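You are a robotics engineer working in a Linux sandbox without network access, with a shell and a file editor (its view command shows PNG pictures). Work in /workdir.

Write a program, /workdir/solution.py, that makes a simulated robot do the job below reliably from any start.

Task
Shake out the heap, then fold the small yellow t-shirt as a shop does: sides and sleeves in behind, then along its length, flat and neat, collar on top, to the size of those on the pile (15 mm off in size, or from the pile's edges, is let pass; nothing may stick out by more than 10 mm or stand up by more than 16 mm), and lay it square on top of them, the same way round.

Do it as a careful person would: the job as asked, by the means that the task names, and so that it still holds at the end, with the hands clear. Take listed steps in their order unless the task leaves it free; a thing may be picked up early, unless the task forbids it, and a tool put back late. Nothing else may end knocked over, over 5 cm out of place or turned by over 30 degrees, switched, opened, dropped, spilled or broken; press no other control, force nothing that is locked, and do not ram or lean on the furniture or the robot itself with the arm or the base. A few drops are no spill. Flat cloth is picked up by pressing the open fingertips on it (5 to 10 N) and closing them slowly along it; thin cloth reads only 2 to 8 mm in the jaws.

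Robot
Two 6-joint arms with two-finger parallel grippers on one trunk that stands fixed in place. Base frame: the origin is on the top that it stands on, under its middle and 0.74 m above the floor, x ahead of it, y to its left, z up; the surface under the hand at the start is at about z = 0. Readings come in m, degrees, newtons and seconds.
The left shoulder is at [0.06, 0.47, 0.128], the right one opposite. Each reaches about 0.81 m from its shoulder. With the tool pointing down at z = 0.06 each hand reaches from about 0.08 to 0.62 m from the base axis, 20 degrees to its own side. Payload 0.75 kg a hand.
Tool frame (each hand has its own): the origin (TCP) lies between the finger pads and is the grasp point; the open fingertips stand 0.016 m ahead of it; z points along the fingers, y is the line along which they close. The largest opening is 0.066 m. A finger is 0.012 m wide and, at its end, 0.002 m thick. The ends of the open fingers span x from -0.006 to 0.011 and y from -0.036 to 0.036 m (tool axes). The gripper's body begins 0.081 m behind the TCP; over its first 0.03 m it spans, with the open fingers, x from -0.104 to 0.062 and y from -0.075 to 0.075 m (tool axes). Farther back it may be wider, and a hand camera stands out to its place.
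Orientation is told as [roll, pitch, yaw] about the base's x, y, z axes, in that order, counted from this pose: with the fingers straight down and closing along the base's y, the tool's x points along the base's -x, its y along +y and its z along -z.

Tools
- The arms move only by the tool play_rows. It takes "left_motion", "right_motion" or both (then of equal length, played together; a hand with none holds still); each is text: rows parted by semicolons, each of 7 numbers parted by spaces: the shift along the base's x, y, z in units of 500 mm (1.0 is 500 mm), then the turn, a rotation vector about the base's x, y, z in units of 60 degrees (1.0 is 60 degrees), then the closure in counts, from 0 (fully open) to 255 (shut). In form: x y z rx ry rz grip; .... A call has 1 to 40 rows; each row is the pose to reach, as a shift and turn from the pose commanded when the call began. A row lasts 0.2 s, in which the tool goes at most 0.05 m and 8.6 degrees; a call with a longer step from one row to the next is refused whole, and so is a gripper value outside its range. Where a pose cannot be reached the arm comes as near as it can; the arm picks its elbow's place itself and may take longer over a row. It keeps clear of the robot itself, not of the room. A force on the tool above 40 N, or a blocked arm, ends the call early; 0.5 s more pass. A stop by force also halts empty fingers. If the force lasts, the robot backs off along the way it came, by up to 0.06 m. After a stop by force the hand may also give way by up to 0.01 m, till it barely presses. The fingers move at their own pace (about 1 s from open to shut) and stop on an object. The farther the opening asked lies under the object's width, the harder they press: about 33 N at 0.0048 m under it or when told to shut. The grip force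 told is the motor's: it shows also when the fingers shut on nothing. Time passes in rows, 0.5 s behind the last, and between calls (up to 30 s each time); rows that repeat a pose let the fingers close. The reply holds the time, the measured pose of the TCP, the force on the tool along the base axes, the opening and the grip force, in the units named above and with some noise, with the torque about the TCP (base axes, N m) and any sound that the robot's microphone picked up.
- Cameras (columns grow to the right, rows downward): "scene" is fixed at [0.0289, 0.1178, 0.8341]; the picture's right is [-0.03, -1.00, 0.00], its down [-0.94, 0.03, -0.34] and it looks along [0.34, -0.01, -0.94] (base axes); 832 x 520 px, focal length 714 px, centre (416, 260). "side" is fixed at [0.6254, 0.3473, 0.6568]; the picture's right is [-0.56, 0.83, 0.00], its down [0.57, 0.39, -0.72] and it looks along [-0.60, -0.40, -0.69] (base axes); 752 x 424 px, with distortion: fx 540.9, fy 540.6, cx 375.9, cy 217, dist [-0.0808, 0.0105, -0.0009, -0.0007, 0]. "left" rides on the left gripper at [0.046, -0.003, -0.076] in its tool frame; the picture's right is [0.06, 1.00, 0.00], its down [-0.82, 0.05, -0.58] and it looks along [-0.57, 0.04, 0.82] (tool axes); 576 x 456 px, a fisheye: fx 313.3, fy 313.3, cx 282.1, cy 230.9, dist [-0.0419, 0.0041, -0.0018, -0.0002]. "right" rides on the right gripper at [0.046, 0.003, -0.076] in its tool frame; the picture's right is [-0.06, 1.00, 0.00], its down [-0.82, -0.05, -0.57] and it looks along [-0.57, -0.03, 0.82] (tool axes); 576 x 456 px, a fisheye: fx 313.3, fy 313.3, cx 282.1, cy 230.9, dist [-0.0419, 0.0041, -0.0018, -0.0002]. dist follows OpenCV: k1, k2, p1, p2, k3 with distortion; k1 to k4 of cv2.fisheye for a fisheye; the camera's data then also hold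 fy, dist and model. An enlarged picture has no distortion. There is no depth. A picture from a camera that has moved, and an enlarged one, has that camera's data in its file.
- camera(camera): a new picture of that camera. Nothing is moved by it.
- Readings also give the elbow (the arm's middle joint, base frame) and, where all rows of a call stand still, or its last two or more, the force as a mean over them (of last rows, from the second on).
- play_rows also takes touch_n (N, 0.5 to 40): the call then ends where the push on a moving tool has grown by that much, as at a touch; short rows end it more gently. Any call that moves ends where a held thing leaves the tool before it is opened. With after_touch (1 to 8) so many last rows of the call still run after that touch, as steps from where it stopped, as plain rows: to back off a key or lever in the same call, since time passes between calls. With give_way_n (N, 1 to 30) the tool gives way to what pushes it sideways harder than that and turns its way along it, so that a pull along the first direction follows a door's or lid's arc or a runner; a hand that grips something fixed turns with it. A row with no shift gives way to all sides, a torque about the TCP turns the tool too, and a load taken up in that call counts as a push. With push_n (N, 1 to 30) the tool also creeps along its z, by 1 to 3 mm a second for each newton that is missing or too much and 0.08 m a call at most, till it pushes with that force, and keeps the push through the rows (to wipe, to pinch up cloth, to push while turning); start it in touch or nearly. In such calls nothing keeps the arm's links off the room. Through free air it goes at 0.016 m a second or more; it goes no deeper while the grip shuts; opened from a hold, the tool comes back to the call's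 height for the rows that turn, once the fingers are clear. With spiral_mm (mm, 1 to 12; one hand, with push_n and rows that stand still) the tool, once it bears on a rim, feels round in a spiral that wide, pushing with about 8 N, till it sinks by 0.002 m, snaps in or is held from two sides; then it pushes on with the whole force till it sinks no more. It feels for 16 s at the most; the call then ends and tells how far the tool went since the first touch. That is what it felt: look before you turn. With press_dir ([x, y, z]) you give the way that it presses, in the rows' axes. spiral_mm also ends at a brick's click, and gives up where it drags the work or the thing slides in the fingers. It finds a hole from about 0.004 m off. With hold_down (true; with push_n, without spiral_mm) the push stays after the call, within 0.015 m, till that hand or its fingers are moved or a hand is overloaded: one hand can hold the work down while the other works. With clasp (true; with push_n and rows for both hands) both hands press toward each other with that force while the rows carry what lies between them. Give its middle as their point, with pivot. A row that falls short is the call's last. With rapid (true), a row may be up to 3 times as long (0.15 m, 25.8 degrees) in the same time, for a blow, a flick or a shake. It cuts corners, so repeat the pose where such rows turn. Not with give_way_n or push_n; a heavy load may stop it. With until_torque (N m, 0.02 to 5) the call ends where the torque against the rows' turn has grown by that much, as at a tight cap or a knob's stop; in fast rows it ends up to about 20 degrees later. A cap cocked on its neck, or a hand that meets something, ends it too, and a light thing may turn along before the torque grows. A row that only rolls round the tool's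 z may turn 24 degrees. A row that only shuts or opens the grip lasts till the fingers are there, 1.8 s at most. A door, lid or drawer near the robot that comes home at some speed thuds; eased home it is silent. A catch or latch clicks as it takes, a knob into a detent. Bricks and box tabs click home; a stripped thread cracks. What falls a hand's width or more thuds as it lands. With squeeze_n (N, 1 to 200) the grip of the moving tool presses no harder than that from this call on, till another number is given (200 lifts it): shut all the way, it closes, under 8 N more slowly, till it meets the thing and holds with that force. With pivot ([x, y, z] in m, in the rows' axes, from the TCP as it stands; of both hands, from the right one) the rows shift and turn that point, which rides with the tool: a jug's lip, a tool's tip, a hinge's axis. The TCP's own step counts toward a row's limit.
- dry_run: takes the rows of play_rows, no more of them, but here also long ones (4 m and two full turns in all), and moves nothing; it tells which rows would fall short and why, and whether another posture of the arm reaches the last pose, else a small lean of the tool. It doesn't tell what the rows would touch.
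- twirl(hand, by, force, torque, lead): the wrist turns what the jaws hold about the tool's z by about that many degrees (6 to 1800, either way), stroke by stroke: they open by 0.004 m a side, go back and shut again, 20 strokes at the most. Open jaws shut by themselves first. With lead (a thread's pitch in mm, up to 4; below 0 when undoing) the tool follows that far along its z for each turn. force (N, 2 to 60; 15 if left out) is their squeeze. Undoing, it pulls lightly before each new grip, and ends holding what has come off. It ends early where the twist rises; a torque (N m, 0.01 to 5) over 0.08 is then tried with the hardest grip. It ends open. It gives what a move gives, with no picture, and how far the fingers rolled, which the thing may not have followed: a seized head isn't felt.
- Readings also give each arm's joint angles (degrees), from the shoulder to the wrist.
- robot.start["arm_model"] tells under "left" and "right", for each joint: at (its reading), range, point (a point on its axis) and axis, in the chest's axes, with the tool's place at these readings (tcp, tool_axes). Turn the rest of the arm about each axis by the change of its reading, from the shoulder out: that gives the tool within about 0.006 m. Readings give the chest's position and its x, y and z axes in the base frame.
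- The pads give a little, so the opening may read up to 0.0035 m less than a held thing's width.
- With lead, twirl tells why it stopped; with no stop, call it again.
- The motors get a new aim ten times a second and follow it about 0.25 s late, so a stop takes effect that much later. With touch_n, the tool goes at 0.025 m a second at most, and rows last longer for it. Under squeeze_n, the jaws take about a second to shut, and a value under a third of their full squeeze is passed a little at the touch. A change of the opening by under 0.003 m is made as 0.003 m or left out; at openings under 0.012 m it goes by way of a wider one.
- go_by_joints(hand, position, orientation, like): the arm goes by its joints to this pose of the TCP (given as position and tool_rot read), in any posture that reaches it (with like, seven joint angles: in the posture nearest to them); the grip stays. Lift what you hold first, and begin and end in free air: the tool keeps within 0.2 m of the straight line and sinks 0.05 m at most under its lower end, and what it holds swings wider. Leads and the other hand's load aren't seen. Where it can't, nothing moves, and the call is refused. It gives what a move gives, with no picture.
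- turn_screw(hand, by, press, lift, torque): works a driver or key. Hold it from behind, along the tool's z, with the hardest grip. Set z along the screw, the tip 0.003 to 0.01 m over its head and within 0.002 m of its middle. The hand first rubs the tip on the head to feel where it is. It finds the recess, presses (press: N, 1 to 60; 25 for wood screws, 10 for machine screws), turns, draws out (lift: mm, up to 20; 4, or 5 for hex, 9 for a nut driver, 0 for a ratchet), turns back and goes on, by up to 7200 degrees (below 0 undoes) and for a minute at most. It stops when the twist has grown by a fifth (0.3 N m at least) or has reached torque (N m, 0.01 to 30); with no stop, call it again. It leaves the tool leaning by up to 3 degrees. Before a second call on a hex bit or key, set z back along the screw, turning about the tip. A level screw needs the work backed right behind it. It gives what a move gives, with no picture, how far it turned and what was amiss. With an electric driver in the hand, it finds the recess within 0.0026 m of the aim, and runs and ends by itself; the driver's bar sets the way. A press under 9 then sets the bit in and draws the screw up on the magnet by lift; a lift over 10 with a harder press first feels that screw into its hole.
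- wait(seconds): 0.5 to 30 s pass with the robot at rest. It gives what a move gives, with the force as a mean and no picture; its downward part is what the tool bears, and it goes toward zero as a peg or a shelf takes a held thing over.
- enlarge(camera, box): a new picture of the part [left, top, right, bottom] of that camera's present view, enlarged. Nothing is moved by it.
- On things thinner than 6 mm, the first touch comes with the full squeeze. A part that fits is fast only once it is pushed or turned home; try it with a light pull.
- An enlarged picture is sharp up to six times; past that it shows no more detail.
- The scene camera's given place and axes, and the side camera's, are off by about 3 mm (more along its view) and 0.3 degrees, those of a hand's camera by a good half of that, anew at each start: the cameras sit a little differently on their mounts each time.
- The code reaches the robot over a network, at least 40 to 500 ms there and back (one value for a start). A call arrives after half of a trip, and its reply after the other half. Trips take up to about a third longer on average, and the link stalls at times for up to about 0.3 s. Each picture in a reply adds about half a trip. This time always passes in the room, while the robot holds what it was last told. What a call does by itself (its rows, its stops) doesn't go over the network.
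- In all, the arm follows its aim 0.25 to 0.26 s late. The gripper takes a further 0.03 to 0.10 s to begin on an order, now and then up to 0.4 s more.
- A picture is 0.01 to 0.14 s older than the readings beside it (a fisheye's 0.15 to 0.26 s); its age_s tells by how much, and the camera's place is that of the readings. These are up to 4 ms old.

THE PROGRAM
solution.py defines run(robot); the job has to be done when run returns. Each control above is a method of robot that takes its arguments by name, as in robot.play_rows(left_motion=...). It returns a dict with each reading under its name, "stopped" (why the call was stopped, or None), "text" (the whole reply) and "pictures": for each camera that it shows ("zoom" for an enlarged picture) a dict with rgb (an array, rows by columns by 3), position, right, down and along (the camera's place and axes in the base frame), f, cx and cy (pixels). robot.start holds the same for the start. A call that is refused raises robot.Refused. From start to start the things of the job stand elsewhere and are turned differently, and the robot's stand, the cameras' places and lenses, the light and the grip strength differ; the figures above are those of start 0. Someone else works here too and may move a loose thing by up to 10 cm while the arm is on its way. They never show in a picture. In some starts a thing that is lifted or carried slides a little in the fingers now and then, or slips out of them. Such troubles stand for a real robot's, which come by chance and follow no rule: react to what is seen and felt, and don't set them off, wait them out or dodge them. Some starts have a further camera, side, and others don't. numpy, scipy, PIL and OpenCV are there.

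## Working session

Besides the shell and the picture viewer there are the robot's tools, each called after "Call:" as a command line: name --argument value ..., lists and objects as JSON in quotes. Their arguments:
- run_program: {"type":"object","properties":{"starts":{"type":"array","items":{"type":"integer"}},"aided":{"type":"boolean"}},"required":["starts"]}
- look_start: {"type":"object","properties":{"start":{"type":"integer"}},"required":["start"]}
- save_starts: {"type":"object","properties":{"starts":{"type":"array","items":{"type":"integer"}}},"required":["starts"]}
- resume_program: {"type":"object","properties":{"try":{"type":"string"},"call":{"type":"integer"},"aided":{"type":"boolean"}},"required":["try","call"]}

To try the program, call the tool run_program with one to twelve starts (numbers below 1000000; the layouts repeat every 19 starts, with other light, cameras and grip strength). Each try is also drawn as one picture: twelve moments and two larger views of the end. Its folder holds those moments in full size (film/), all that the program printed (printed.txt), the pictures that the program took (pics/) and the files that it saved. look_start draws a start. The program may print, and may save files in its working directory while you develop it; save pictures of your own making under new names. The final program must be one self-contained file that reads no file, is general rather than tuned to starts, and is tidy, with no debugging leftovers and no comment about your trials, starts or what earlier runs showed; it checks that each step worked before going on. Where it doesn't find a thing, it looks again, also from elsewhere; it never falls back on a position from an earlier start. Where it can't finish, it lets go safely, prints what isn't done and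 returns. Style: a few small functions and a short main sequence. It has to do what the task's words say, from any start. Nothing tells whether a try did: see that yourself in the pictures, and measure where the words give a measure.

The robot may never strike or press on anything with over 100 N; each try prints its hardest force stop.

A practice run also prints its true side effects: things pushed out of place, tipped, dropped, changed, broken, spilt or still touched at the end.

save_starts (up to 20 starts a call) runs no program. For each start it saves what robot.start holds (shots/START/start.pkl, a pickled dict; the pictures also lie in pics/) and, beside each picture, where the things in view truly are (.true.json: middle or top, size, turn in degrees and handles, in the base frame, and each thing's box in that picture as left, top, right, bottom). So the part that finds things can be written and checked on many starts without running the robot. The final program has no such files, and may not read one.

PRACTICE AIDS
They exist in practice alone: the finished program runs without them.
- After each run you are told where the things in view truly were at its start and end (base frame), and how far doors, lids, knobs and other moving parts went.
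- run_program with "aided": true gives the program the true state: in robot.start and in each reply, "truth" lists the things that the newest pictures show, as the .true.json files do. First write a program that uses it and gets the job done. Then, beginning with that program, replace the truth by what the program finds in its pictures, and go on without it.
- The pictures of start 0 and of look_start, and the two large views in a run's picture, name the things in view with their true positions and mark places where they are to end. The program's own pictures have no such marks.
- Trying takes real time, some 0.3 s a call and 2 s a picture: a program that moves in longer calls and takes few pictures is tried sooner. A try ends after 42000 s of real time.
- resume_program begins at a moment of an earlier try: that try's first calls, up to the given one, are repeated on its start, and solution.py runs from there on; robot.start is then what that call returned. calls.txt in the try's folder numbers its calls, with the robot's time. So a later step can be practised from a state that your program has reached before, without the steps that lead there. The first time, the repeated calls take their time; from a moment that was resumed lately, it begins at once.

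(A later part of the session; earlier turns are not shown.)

View /workdir/runs/003_start6/film.png

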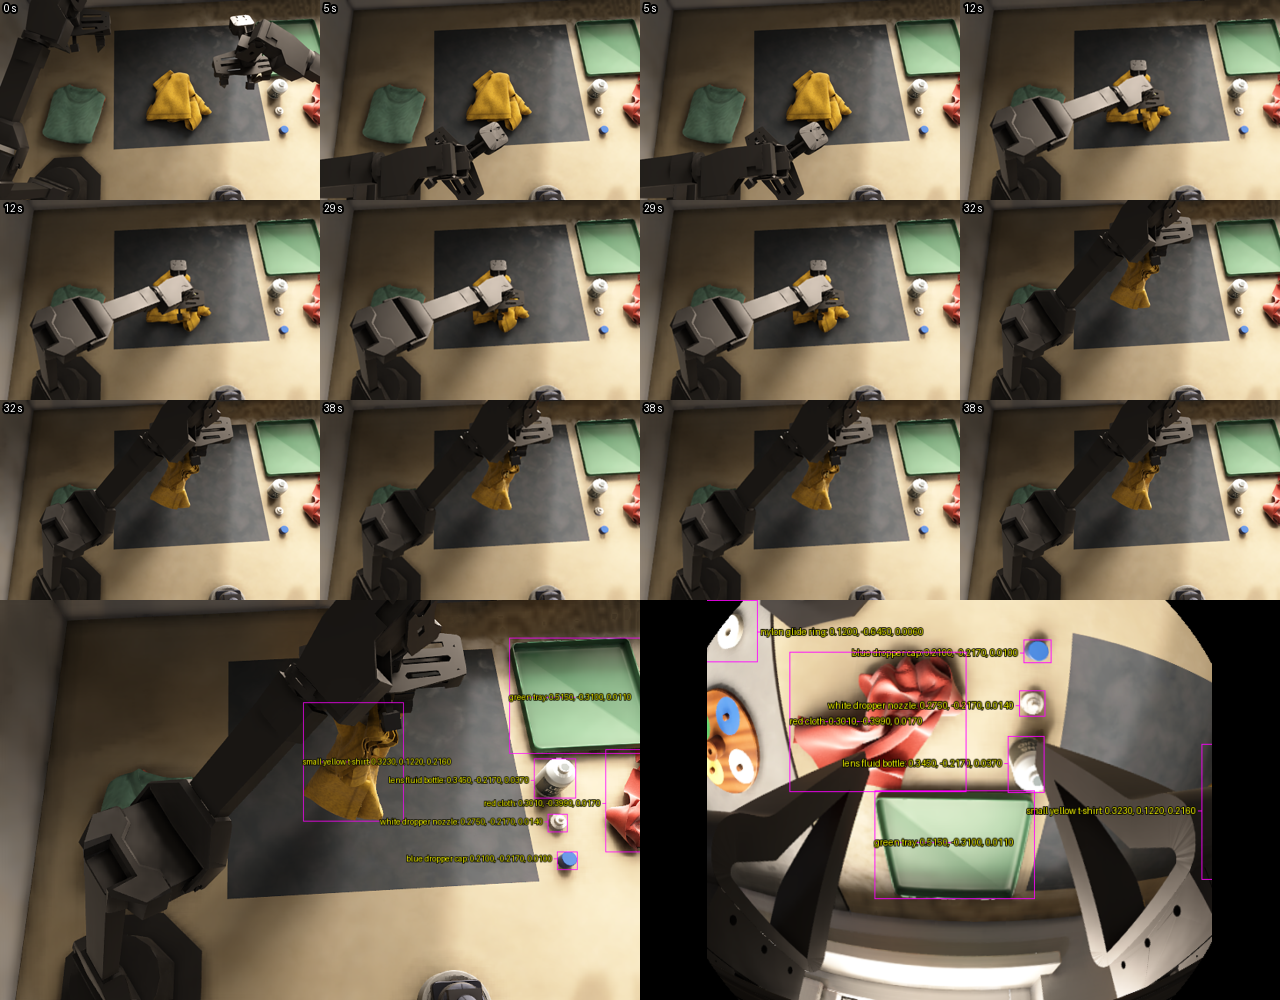

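View /workdir/runs/002_start6/pics/000_scene.png

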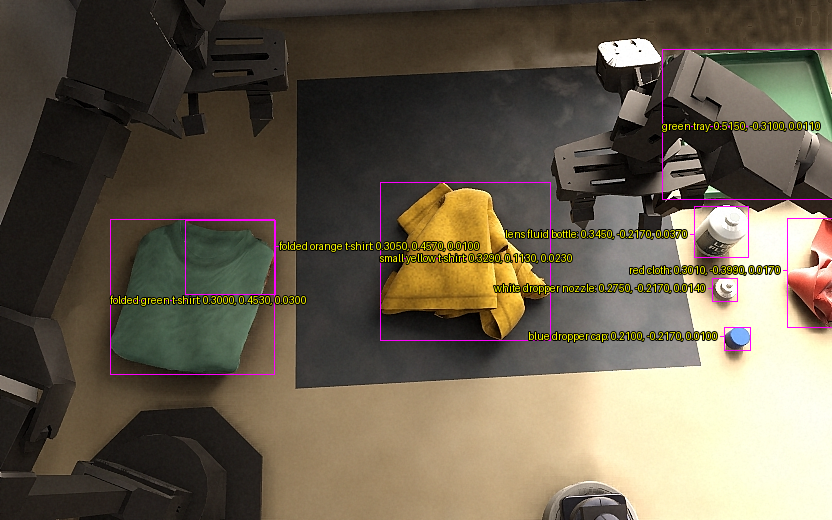

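```bash
cd /workdir; cat > dev/mont.py <<'EOF'
import sys,cv2,numpy as np
def mont(files,out,cols=2,w=832,h=None):
    ims=[]
    for f in files:
        im=cv2.imread(f) if isinstance(f,str) else f
        hh=h or int(w*520/832)
        s=min(w/im.shape[1],hh/im.shape[0])
        im=cv2.resize(im,(int(im.shape[1]*s),int(im.shape[0]*s)),interpolation=cv2.INTER_AREA if s<1 else cv2.INTER_CUBIC)
        c=np.zeros((hh,w,3),np.uint8); c[:im.shape[0],:im.shape[1]]=im
        if isinstance(f,str): cv2.putText(c,f.replace('runs/','').replace('/pics','').replace('.png','').replace('.jpg','').replace('start','s'),(3,13),0,0.45,(0,255,0),1)
        ims.append(c)
    while len(ims)%cols: ims.append(ims[0]*0)
    cv2.imwrite(out,np.vstack([np.hstack(ims[i:i+cols]) for i in range(0,len(ims),cols)]))
if __name__=='__main__':
    wh=sys.argv[2].split('x')
    mont(sys.argv[3:],'/workdir/dev/m.png',int(sys.argv[1]),int(wh[0]),int(wh[1]) if len(wh)>1 else None)
EOF
python3 dev/mont.py 2 832 runs/003_start6/pics/{004_zoom,005_zoom,012_side,000_side}.png
python3 -c "
import pickle,numpy as np
for i in range(19):
    s=pickle.load(open(f'shots/{i}/start.pkl','rb'))
    p=s['pictures']['side']; q=s['pictures']['left']
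    print(i,p['position'],p['along'],p['f'],q['f'],q['rgb'].shape,s['arm_model']['left']['point'][1],s['arm_model']['right']['point'][1],s['chest position'])
"
```

```text
0 [0.6254 0.3473 0.6568] [-0.6008 -0.4047 -0.6894] 540.9 313.3 (456, 576, 3) [0.06, 0.47, 0.0] [0.06, -0.47, 0.0] [-0.0, -0.0002, 0.1279]
1 [-0.0512 -0.4028  0.5665] [ 0.4943  0.7221 -0.484 ] 540.9 313.3 (456, 576, 3) [0.06, 0.47, 0.0] [0.06, -0.47, 0.0] [0.0001, 0.0003, 0.128]
2 [-0.2498  0.4299  0.5603] [ 0.7736 -0.4421 -0.454 ] 540.9 313.3 (456, 576, 3) [0.06, 0.47, 0.0] [0.06, -0.47, 0.0] [0.0001, -0.0001, 0.1278]
3 [-0.3015  0.4161  0.5551] [ 0.8184 -0.3737 -0.4366] 540.9 313.3 (456, 576, 3) [0.06, 0.47, 0.0] [0.06, -0.47, 0.0] [0.0002, -0.0, 0.1281]
4 [-0.2109 -0.6297  0.7634] [ 0.4832  0.7038 -0.5207] 540.9 313.3 (456, 576, 3) [0.06, 0.47, 0.0] [0.06, -0.47, 0.0] [-0.0, 0.0001, 0.128]
5 [0.5198 0.3928 0.7207] [-0.4452 -0.4715 -0.7613] 540.9 313.3 (456, 576, 3) [0.06, 0.47, 0.0] [0.06, -0.47, 0.0] [-0.0001, -0.0002, 0.1279]
6 [ 0.5968 -0.1231  0.7313] [-0.5554  0.297  -0.7768] 540.9 313.3 (456, 576, 3) [0.06, 0.47, 0.0] [0.06, -0.47, 0.0] [0.0002, 0.0001, 0.1281]
7 [ 0.6494 -0.2858  0.5195] [-0.61    0.6014 -0.516 ] 540.9 313.3 (456, 576, 3) [0.06, 0.47, 0.0] [0.06, -0.47, 0.0] [-0.0001, 0.0001, 0.128]
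8 [0.5816 0.4113 0.6693] [-0.5223 -0.4894 -0.6983] 540.9 313.3 (456, 576, 3) [0.06, 0.47, 0.0] [0.06, -0.47, 0.0] [-0.0002, -0.0002, 0.128]
9 [0.61   0.3222 0.6707] [-0.5252 -0.4471 -0.724 ] 540.9 313.3 (456, 576, 3) [0.06, 0.47, 0.0] [0.06, -0.47, 0.0] [0.0002, -0.0, 0.128]
10 [0.6161 0.1569 0.7326] [-0.5905 -0.0657 -0.8044] 540.9 313.3 (456, 576, 3) [0.06, 0.47, 0.0] [0.06, -0.47, 0.0] [0.0002, -0.0, 0.1281]
11 [ 0.69   -0.1937  0.5304] [-0.6738  0.4954 -0.5482] 540.9 313.3 (456, 576, 3) [0.06, 0.47, 0.0] [0.06, -0.47, 0.0] [0.0001, -0.0001, 0.128]
12 [ 0.5664 -0.1971  0.7227] [-0.3538  0.5075 -0.7856] 540.9 313.3 (456, 576, 3) [0.06, 0.47, 0.0] [0.06, -0.47, 0.0] [0.0, -0.0001, 0.128]
13 [0.6013 0.4689 0.6474] [-0.5641 -0.5152 -0.6453] 540.9 313.3 (456, 576, 3) [0.06, 0.47, 0.0] [0.06, -0.47, 0.0] [-0.0, -0.0, 0.1279]
14 [0.5261 0.4717 0.6282] [-0.4112 -0.6018 -0.6846] 540.9 313.3 (456, 576, 3) [0.06, 0.47, 0.0] [0.06, -0.47, 0.0] [-0.0001, 0.0, 0.1279]
15 [0.5766 0.5267 0.6022] [-0.5066 -0.6229 -0.5961] 540.9 313.3 (456, 576, 3) [0.06, 0.47, 0.0] [0.06, -0.47, 0.0] [0.0, 0.0, 0.1281]
16 [ 0.6812 -0.1684  0.6188] [-0.654   0.3942 -0.6457] 540.9 313.3 (456, 576, 3) [0.06, 0.47, 0.0] [0.06, -0.47, 0.0] [0.0, 0.0001, 0.1281]
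17 [-0.2315  0.491   0.5151] [ 0.7147 -0.5704 -0.4047] 540.9 313.3 (456, 576, 3) [0.06, 0.47, 0.0] [0.06, -0.47, 0.0] [0.0, -0.0001, 0.1281]
18 [0.6049 0.3028 0.6997] [-0.5355 -0.3923 -0.7479] 540.9 313.3 (456, 576, 3) [0.06, 0.47, 0.0] [0.06, -0.47, 0.0] [0.0002, -0.0002, 0.1279]
```

View /workdir/dev/m.png

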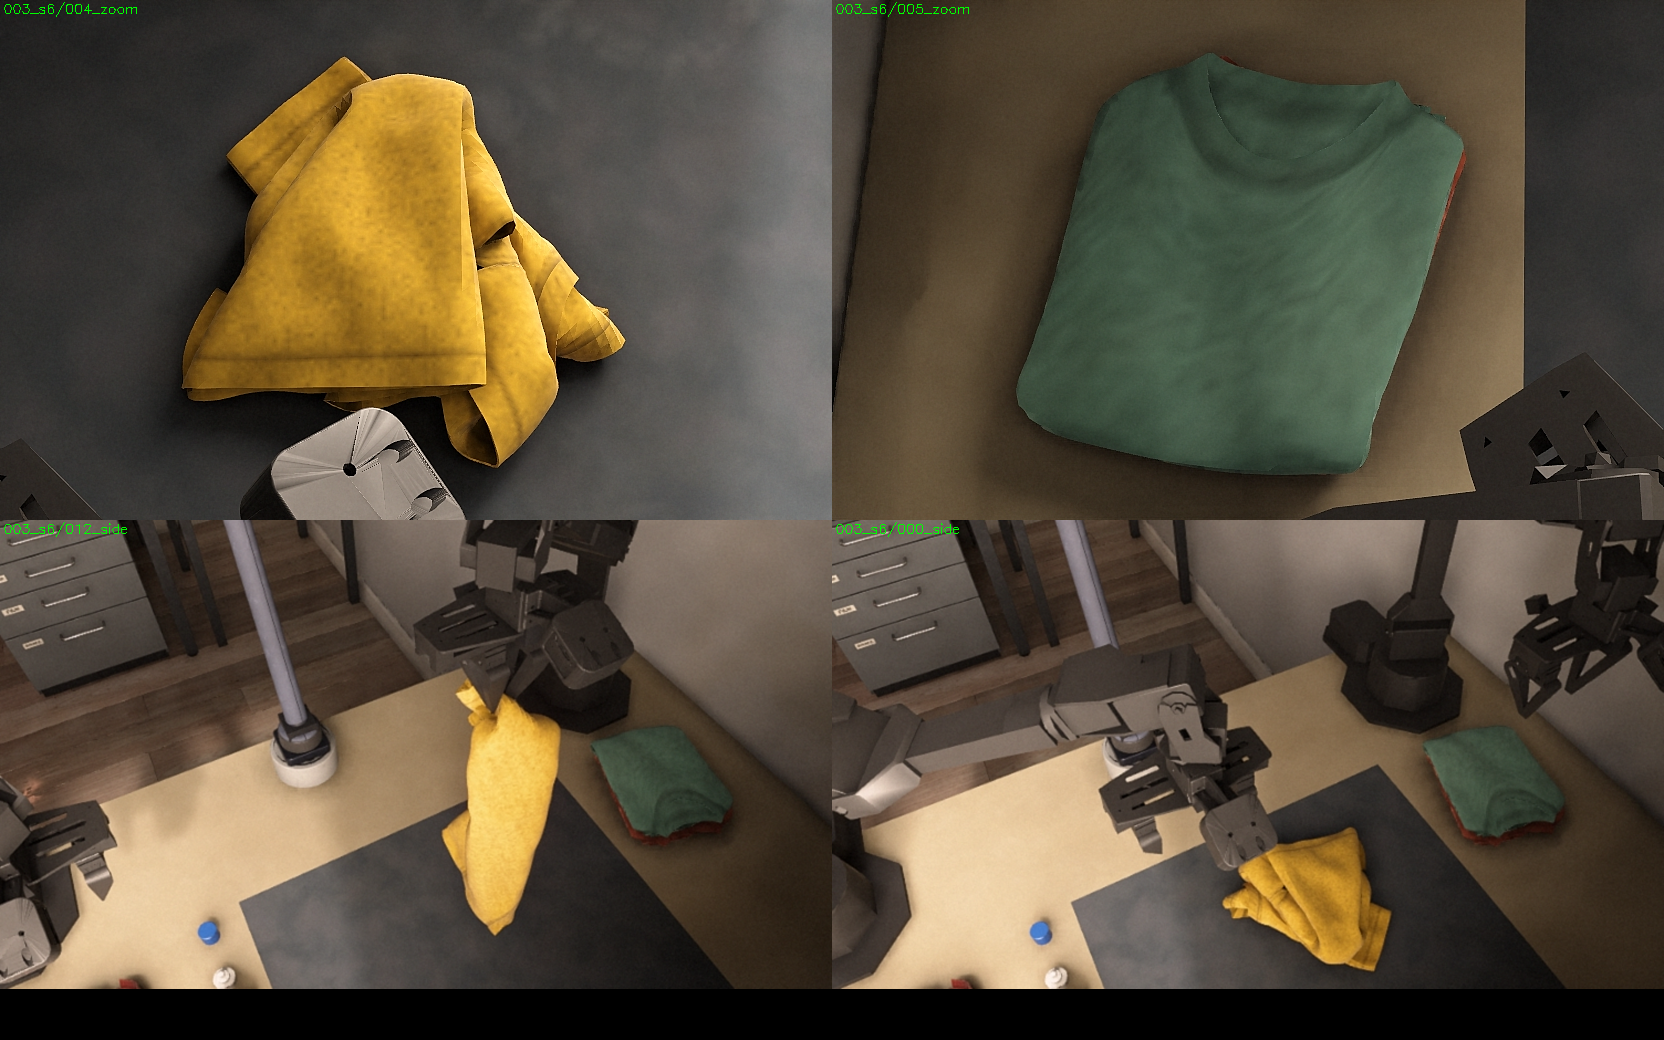

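Call:
save_starts --starts '[19,20,21,100,101,102,1003,1004,1005,5006,5007,5008,77009,77010,77011,300012,300013,900014,900015,900016]'

```text
shots/19: start.pkl, pics/000_scene.true.json, pics/000_right.true.json, pics/000_left.true.json, pics/000_side.true.json
shots/20: start.pkl, pics/000_scene.true.json, pics/000_right.true.json, pics/000_left.true.json, pics/000_side.true.json
shots/21: start.pkl, pics/000_scene.true.json, pics/000_right.true.json, pics/000_left.true.json, pics/000_side.true.json
shots/100: start.pkl, pics/000_scene.true.json, pics/000_right.true.json, pics/000_left.true.json, pics/000_side.true.json
shots/101: start.pkl, pics/000_scene.true.json, pics/000_right.true.json, pics/000_left.true.json, pics/000_side.true.json
shots/102: start.pkl, pics/000_scene.true.json, pics/000_right.true.json, pics/000_left.true.json, pics/000_side.true.json
shots/1003: start.pkl, pics/000_scene.true.json, pics/000_right.true.json, pics/000_left.true.json, pics/000_side.true.json
shots/1004: start.pkl, pics/000_scene.true.json, pics/000_right.true.json, pics/000_left.true.json, pics/000_side.true.json
shots/1005: start.pkl, pics/000_scene.true.json, pics/000_right.true.json, pics/000_left.true.json, pics/000_side.true.json
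shots/5006: start.pkl, pics/000_scene.true.json, pics/000_right.true.json, pics/000_left.true.json, pics/000_side.true.json
shots/5007: start.pkl, pics/000_scene.true.json, pics/000_right.true.json, pics/000_left.true.json, pics/000_side.true.json
shots/5008: start.pkl, pics/000_scene.true.json, pics/000_right.true.json, pics/000_left.true.json, pics/000_side.true.json
shots/77009: start.pkl, pics/000_scene.true.json, pics/000_right.true.json, pics/000_left.true.json, pics/000_side.true.json
shots/77010: start.pkl, pics/000_scene.true.json, pics/000_right.true.json, pics/000_left.true.json, pics/000_side.true.json
shots/77011: start.pkl, pics/000_scene.true.json, pics/000_right.true.json, pics/000_left.true.json, pics/000_side.true.json
shots/300012: start.pkl, pics/000_scene.true.json, pics/000_right.true.json, pics/000_left.true.json, pics/000_side.true.json
shots/300013: start.pkl, pics/000_scene.true.json, pics/000_right.true.json, pics/000_left.true.json, pics/000_side.true.json
shots/900014: start.pkl, pics/000_scene.true.json, pics/000_right.true.json, pics/000_left.true.json, pics/000_side.true.json
shots/900015: start.pkl, pics/000_scene.true.json, pics/000_right.true.json, pics/000_left.true.json, pics/000_side.true.json
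shots/900016: start.pkl, pics/000_scene.true.json, pics/000_right.true.json, pics/000_left.true.json, pics/000_side.true.json
```

```bash
cd /workdir; cat > dev/t1.py <<'EOF'
import pickle,cv2,numpy as np,json,os
ids=sorted(int(d) for d in os.listdir('shots'))
ims=[]
X,Y=np.meshgrid(np.arange(0.75,-0.05,-0.003),np.arange(0.65,-0.35,-0.003),indexing='ij')
P=np.dstack([X,Y,0*X])
for i in ids:
    s=pickle.load(open(f'shots/{i}/start.pkl','rb'))
    p=s['pictures']['scene']
    t=json.load(open(f'shots/{i}/pics/000_scene.true.json'))['things']
    if i>18: print(i,i%19,list(s['pictures']),p['position'],p['along'],p['f'],t[0]['top_z'],t[0]['centre'],[ (q['centre'],q['yaw']) for q in t if 'green t-' in q['name']])
    d=P-p['position']; z=d@p['along']
    u=p['f']*(d@p['right'])/z+p['cx']; v=p['f']*(d@p['down'])/z+p['cy']
    im=cv2.remap(p['rgb'][:,:,::-1],u.astype('f4'),v.astype('f4'),1)
    for x in np.arange(0,0.71,0.1):
        for y in np.arange(-0.3,0.61,0.1):
            cv2.circle(im,(int((0.65-y)/0.003),int((0.75-x)/0.003)),1,(255,255,0),-1)
    cv2.putText(im,str(i),(5,20),0,0.6,(0,255,255),1)
    ims.append(im)
a=ims[:30]
cv2.imwrite('dev/m.png',np.vstack([np.hstack(a[r*6:r*6+6]) for r in range(5)]))
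EOF
python3 dev/t1.py
```

```text
19 0 ['scene', 'right', 'left', 'side'] [-0.013   0.2353  0.8044] [ 0.4332 -0.2578 -0.8637] 714.3 0.059 [0.334, 0.095, 0.023] [([0.339, 0.412, 0.03], -125.0)]
20 1 ['scene', 'right', 'left', 'side'] [0.098  0.0498 0.8429] [ 0.2224  0.0464 -0.9739] 714.3 0.077 [0.339, 0.095, 0.025] [([0.355, 0.475, 0.03], -114.0)]
21 2 ['scene', 'right', 'left', 'side'] [-0.0304  0.0624  0.8076] [ 0.4574  0.041  -0.8883] 714.3 0.059 [0.345, 0.106, 0.023] [([0.373, 0.451, 0.03], -103.0)]
100 5 ['scene', 'right', 'left', 'side'] [-0.0328  0.126   0.8129] [ 0.4488 -0.0362 -0.8929] 714.3 0.077 [0.337, 0.094, 0.025] [([0.328, 0.386, 0.03], -65.0)]
101 6 ['scene', 'right', 'left', 'side'] [-0.1027  0.1151  1.1605] [ 0.3457  0.0116 -0.9383] 714.3 0.059 [0.329, 0.113, 0.023] [([0.3, 0.453, 0.03], -103.0)]
102 7 ['scene', 'right', 'left', 'side'] [-0.003   0.0728  0.8295] [ 0.3854  0.0597 -0.9208] 714.3 0.059 [0.338, 0.096, 0.023] [([0.416, 0.385, 0.03], -104.0)]
1003 15 ['scene', 'right', 'left', 'side'] [0.0886 0.0256 0.8435] [ 0.2678  0.1466 -0.9522] 710.8 0.059 [0.338, 0.114, 0.023] [([0.385, 0.462, 0.03], -105.0)]
1004 16 ['scene', 'right', 'left', 'side'] [0.0273 0.2049 0.8316] [ 0.3907 -0.1135 -0.9135] 714.3 0.077 [0.346, 0.108, 0.025] [([0.434, 0.466, 0.03], -114.0)]
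1005 17 ['scene', 'right', 'left', 'side'] [-0.0117  0.0692  0.8228] [ 0.3899  0.0524 -0.9194] 714.3 0.077 [0.326, 0.099, 0.025] [([0.347, 0.374, 0.03], -67.0)]
5006 9 ['scene', 'right', 'left', 'side'] [0.039  0.0208 0.8288] [ 0.3336  0.1002 -0.9374] 714.3 0.059 [0.341, 0.098, 0.023] [([0.323, 0.438, 0.03], -79.0)]
5007 10 ['scene', 'right', 'left', 'side'] [0.0797 0.0539 0.8411] [ 0.2741  0.0464 -0.9606] 714.3 0.059 [0.345, 0.106, 0.023] [([0.396, 0.43, 0.03], -60.0)]
5008 11 ['scene', 'right', 'left', 'side'] [0.0635 0.1987 0.8879] [ 0.2819 -0.0047 -0.9594] 714.3 0.077 [0.342, 0.114, 0.025] [([0.331, 0.452, 0.03], -101.0)]
77009 2 ['scene', 'right', 'left', 'side'] [0.4922 0.1827 0.8143] [-0.4159 -0.0101 -0.9094] 714.3 0.059 [0.345, 0.106, 0.023] [([0.373, 0.451, 0.03], -103.0)]
77010 3 ['scene', 'right', 'left', 'side'] [0.1299 0.0323 0.8668] [ 0.2051  0.0768 -0.9757] 714.3 0.059 [0.335, 0.115, 0.023] [([0.324, 0.409, 0.03], -105.0)]
77011 4 ['scene', 'right', 'left', 'side'] [ 0.0252 -0.0083  0.8248] [ 0.3517  0.1011 -0.9306] 714.3 0.059 [0.331, 0.096, 0.023] [([0.398, 0.424, 0.03], -64.0)]
300012 2 ['scene', 'right', 'left', 'side'] [0.1818 0.0646 0.8587] [ 0.0931  0.0125 -0.9956] 714.3 0.059 [0.345, 0.106, 0.023] [([0.373, 0.451, 0.03], -103.0)]
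300013 3 ['scene', 'right', 'left', 'side'] [-0.0511  0.1687  0.8522] [ 0.4331  0.0425 -0.9004] 714.3 0.059 [0.335, 0.115, 0.023] [([0.324, 0.409, 0.03], -105.0)]
900014 3 ['scene', 'right', 'left', 'side'] [-0.0155  0.0684  0.8644] [ 0.3903  0.1358 -0.9106] 714.3 0.059 [0.335, 0.115, 0.023] [([0.324, 0.409, 0.03], -105.0)]
900015 4 ['scene', 'right', 'left', 'side'] [0.0913 0.1851 0.8625] [ 0.2583 -0.0571 -0.9644] 714.3 0.059 [0.331, 0.096, 0.023] [([0.398, 0.424, 0.03], -64.0)]
900016 5 ['scene', 'right', 'left', 'side'] [ 0.0553 -0.0538  0.8196] [ 0.3117  0.1911 -0.9308] 714.3 0.077 [0.337, 0.094, 0.025] [([0.328, 0.386, 0.03], -65.0)]
```

View /workdir/dev/m.png

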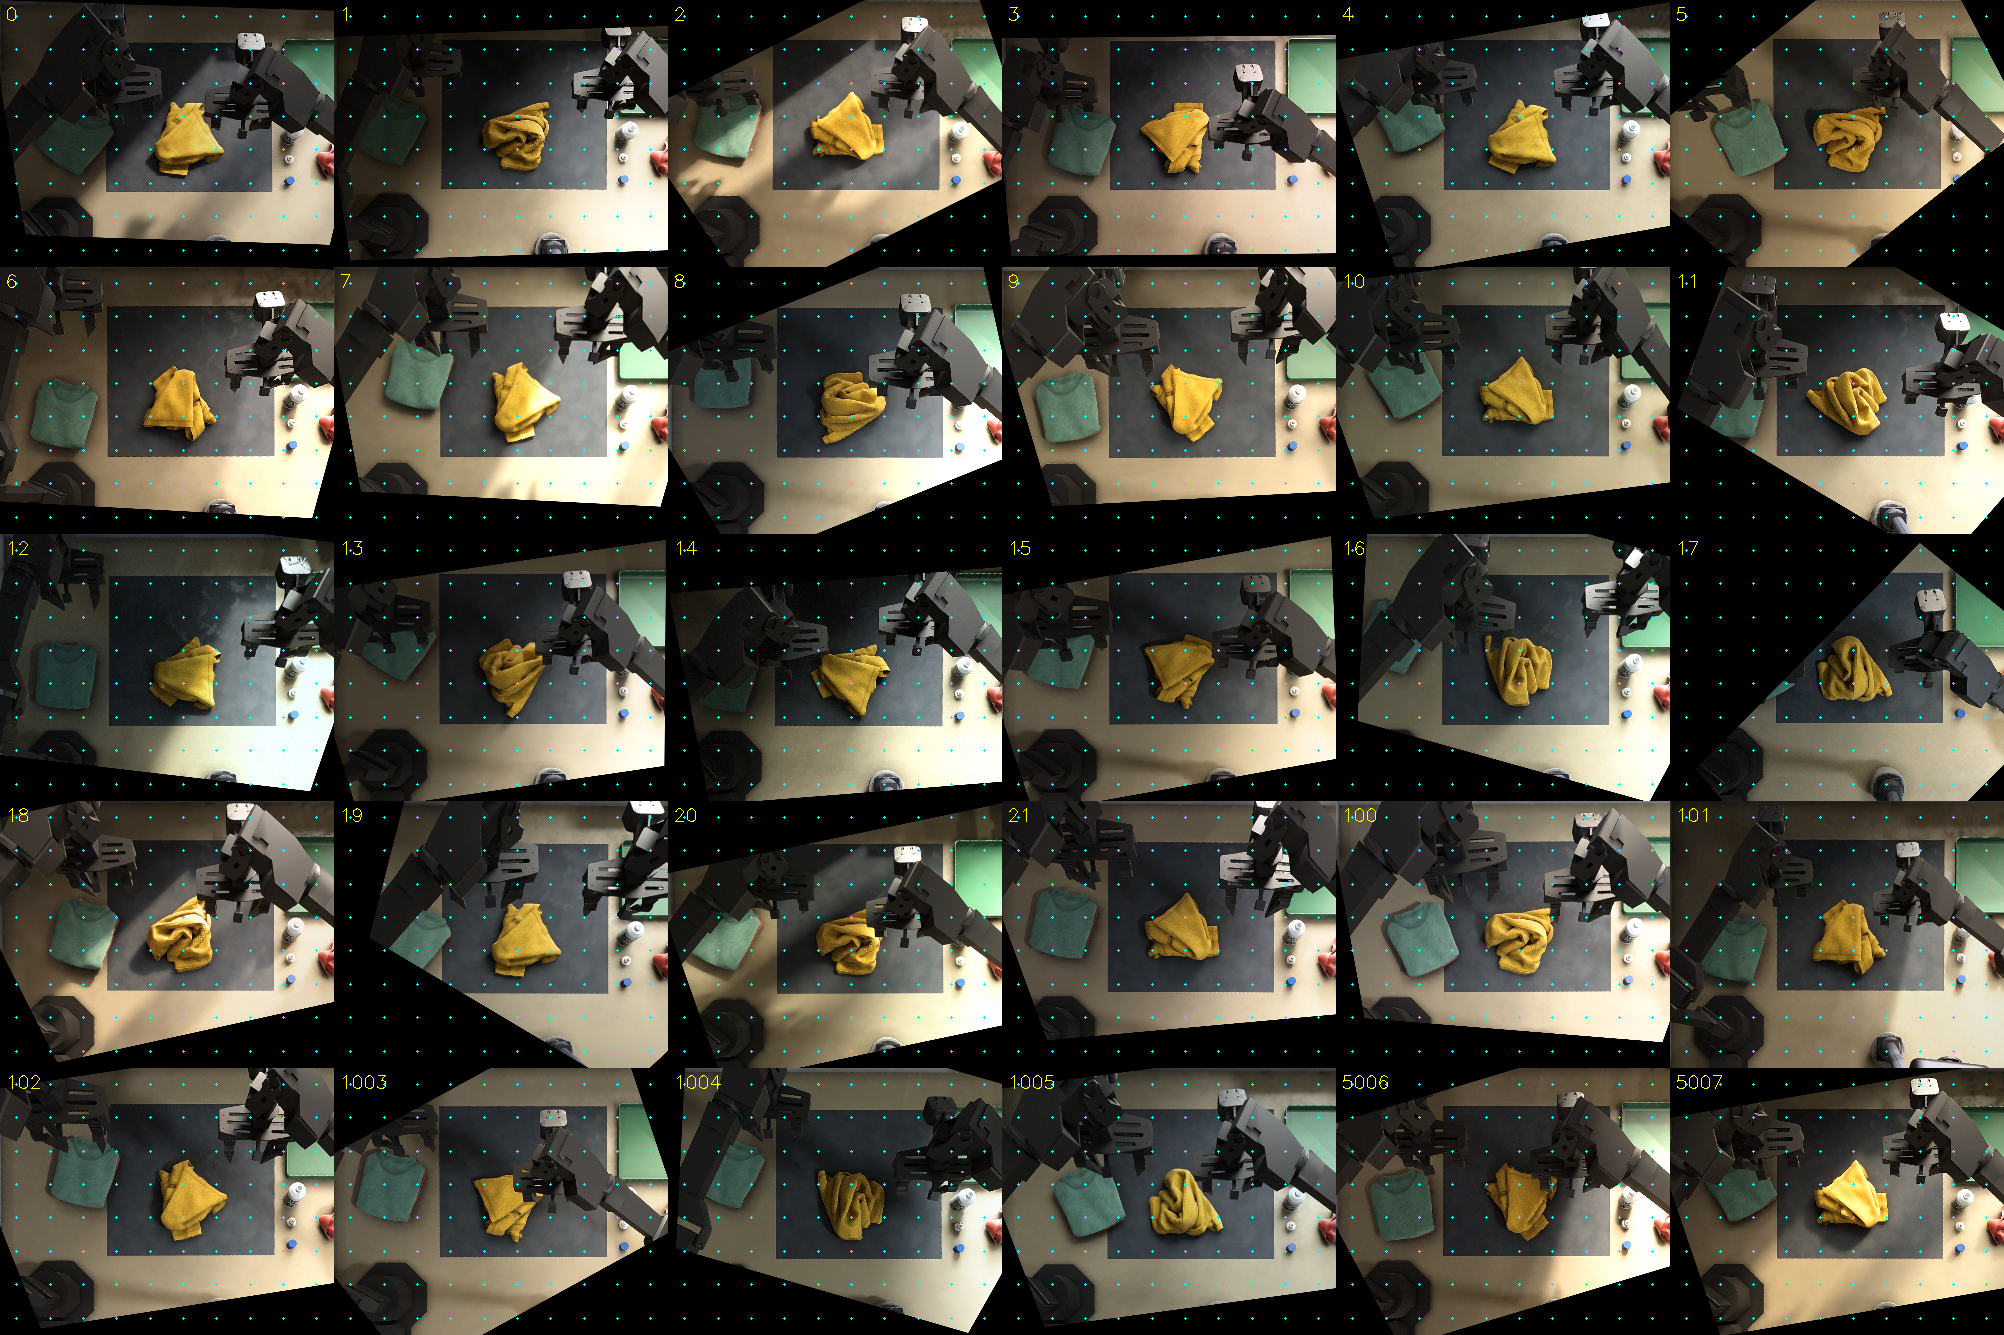

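```bash
cd /workdir; cat > dev/lib.py <<'EOF'
import time
import cv2
import numpy as np
from scipy.spatial.transform import Rotation as Rot

HANDS = ('left', 'right')
UP = np.array([0.0, 0.0, 1.0])
TIP = 0.016
T0 = time.time()

def unit(v):
    v = np.asarray(v, float)
    return v / (np.linalg.norm(v) + 1e-12)

def heading(v):
    return np.degrees(np.arctan2(v[1], v[0]))

def toward(deg):
    return np.array([np.cos(np.radians(deg)), np.sin(np.radians(deg))])

def at(xy, z):
    return np.array([xy[0], xy[1], z], float)

def turn(yaw, lean=0.0, lean_to=None):
    d = toward(yaw if lean_to is None else lean_to)
    return Rot.from_rotvec(np.radians(lean) * np.array([d[1], -d[0], 0])) * Rot.from_euler('z', yaw, degrees=True)

class Arms:
    def __init__(self, robot, model=None):
        self.robot, self.last = robot, robot.start
        s = robot.start
        self.shoulder = {'left': np.array([0.06, 0.47, 0.128]), 'right': np.array([0.06, -0.47, 0.128])}
        if 'left_position' not in s:
            s = self.last = robot.wait(seconds=0.5)
        self.pose = {h: self.measured(h) for h in HANDS}
        self.grip = {h: 0 if s[h + '_grip_width'] > 0.02 else 255 for h in HANDS}

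    def measured(self, h):
        return np.array(self.last[h + '_position']), Rot.from_euler('xyz', self.last[h + '_tool_rot'], degrees=True)

    def azimuth(self, h, p):
        return heading(np.asarray(p)[:2] - self.shoulder[h][:2])

    def reaches(self, h, p, rot):
        z = rot.apply(-UP)
        w = p - 0.2 * z - self.shoulder[h]
        d = np.linalg.norm(w)
        if not 0.15 < d < 0.59:
            return False
        rise = np.arcsin(w[2] / d) + np.arccos((0.306 ** 2 + d * d - 0.09) / (0.612 * d))
        fore = unit(w - 0.306 * at(unit(w[:2]) * np.cos(rise), np.sin(rise)))
        return np.radians(12) < rise < np.radians(175) and fore @ z > np.cos(np.radians(120))

    def easy(self, h, p, yaw=None, least=0):
        p = np.asarray(p, float)
        az = self.azimuth(h, p)
        for lean in range(least, 100, 3):
            rot = turn(az if yaw is None else yaw, lean, az)
            if self.reaches(h, p, rot):
                return p, rot
        raise RuntimeError(f'{h} cannot reach {p}')

    def log(self, tag, r, hands):
        extra = [l for l in r['text'].split('\n') if not l.startswith(('left_', 'right_', 'chest', 'time_s')) and 'joints allow' not in l]
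        print(f"[{r['time_s']:.1f}s real {time.time()-T0:.0f}] {tag}", *extra)
        for h in hands:
            print('    ', h, 'cmd', np.round(self.pose[h][0], 4), 'err mm', np.round(1000 * (self.measured(h)[0] - self.pose[h][0]), 1), 'F', r[h + '_ft_force'], 'w', r[h + '_grip_width'], r[h + '_finger_force'])

    def jump(self, h, pose):
        self.last = self.robot.go_by_joints(hand=h, position=[float(v) for v in pose[0]], orientation=[float(v) for v in pose[1].as_euler('xyz', degrees=True)])
        self.pose[h] = pose
        self.log('jump', self.last, [h])

    def play(self, rows, tag='', **opts):
        """rows: hand -> list of (p, rot, grip)"""
        n = len(next(iter(rows.values())))
        for i in range(0, n, 40):
            text = {}
            for h, rs in rows.items():
                p0, r0 = self.pose[h]
                text[h + '_motion'] = '; '.join(' '.join(f'{v:.5f}' for v in [*(p - p0) / 0.5, *(r * r0.inv()).as_rotvec(degrees=True) / 60]) + f' {g:.0f}' for p, r, g in rs[i:i + 40])
            self.last = self.robot.play_rows(**text, **opts)
            for h, rs in rows.items():
                p, r, self.grip[h] = rs[i:i + 40][-1]
                self.pose[h] = p, r
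            self.log(tag + f' ({n} rows)', self.last, rows)
        return self.last

    def move(self, ways, step=0.045, tag='', deg=8.0, **opts):
        """ways: hand -> list of (p, rot[, grip])"""
        rows = {h: [(*self.pose[h], self.grip[h])] for h in ways}
        steps = np.broadcast_to(step, len(next(iter(ways.values()))))
        for k, st in enumerate(steps):
            legs = {h: (rows[h][-1], ways[h][k]) for h in ways}
            n = max(1, *(int(np.ceil(max(np.linalg.norm(b[0] - a[0]) / st, np.degrees((b[1] * a[1].inv()).magnitude()) / deg))) for a, b in legs.values()))
            for h, (a, b) in legs.items():
                rv = (b[1] * a[1].inv()).as_rotvec()
                g = b[2] if len(b) > 2 else a[2]
                rows[h] += [(a[0] + (b[0] - a[0]) * t, Rot.from_rotvec(rv * t) * a[1], g) for t in np.arange(1, n + 1) / n]
        return self.play({h: r[1:] for h, r in rows.items()}, tag, **opts)

PARK = {'left': (np.array([0.2, 0.4, 0.2]), turn(-30)), 'right': (np.array([0.2, -0.28, 0.2]), turn(50))}

def shirt_truth(r):
    for t in r.get('truth', []):
        if 'yellow' in t['name']:
            print('   truth', t['own_corners'], 'neck', t['neck'], 'open', t['lies_open'], 'top', t['top_z'], {k: v for k, v in t.items() if k not in ('own_corners', 'neck', 'lies_open', 'top_z', 'name')})
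            return t

def project(cam, pts):
    d = np.asarray(pts, float) - cam['position']
    x, y, z = d @ cam['right'], d @ cam['down'], d @ cam['along']
    return np.stack([cam['f'] * x / z + cam['cx'], cam['f'] * y / z + cam['cy']], -1)
EOF
cat > dev/e1.py <<'EOF'

def pinch(A, spots, force=6):
    low = {h: A.easy(h, at(xy, 0.02)) for h, xy in spots.items()}
    low = {h: (at(spots[h], 0.005) - TIP * r.apply(-UP), r) for h, (p, r) in low.items()}
    A.move({h: [(*A.easy(h, p + 0.09 * UP), 60), (p, r, 60)] for h, (p, r) in low.items()}, step=[0.048, 0.025], tag='down')
    A.play({h: [(p, r, 60)] * 4 + [(p, r, 255)] for h, (p, r) in low.items()}, tag='pinch', push_n=force)
    print(A.robot.dry_run(left_motion='0 0 0.01 0 0 0 255')['text'])

def run(robot):
    A = Arms(robot)
    for h in HANDS:
        A.jump(h, PARK[h])
    t = shirt_truth(robot.camera(camera='scene'))
    c = np.array(t['centre'][:2])
    hem = np.array(t['own_corners'][0 if t['top_z'] < 0.07 else 1][:2])
    pinch(A, {'left': hem + 0.012 * unit(c - hem)})
    e = lambda *p: A.easy('left', p)
    look = (np.array([0.2, -0.2, 0.25]), turn(60, 110))
    A.move({'left': [e(*c, 0.3), e(0.4, 0.02, 0.56)], 'right': [(PARK['right'][0] + [0, 0.03, 0.03], turn(55, 50)), look]}, tag='lift')
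    shirt_truth(robot.camera(camera='right'))
    shirt_truth(robot.camera(camera='scene'))
    A.move({'left': [e(0.45, -0.04, 0.42), e(0.36, 0.09, 0.2), e(0.2, 0.27, 0.03), (*e(0.2, 0.27, 0.03), 60), e(0.2, 0.27, 0.12), PARK['left']], 'right': [PARK['right']] * 6}, step=0.04, tag='lay')
    t = shirt_truth(robot.camera(camera='scene'))
    A.log('wait', robot.wait(seconds=2), [])
    A.log('wait', robot.wait(seconds=2), [])
EOF
cat dev/lib.py dev/e1.py > solution.py
python3 - <<'EOF'
import sys; sys.path.insert(0,'/workdir')
import pickle, solution as S, numpy as np
class R: start=pickle.load(open('/workdir/shots/6/start.pkl','rb'))
A=S.Arms(R)
for p in [(0.33,0.11,0.3),(0.4,0.02,0.56),(0.45,-0.04,0.42),(0.36,0.09,0.2),(0.2,0.27,0.03)]:
    print(p,np.degrees(np.arccos(A.easy('left',p)[1].apply([0,0,1])[2])))
print([A.reaches(h,*S.PARK[h]) for h in S.HANDS], A.reaches('right',np.array([0.2, -0.2, 0.25]), S.turn(60, 110)))
EOF
```

```text
(0.33, 0.11, 0.3) nan
(0.4, 0.02, 0.56) 84.00000000000001
(0.45, -0.04, 0.42) 68.99999999999999
(0.36, 0.09, 0.2) 0.0
(0.2, 0.27, 0.03) 0.0
[np.True_, np.True_] False
<stdin>:6: RuntimeWarning: invalid value encountered in arccos
```

```bash
cd /workdir; sed -i 's/look = (np.array(\[0.2, -0.2, 0.25\]), turn(60, 110))/look = (np.array([0.22, -0.22, 0.25]), turn(55, 60))/; s/turn(55, 50)), look/turn(55, 30)), look/' dev/e1.py; cat dev/lib.py dev/e1.py > solution.py
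```

```text
(no output)
```

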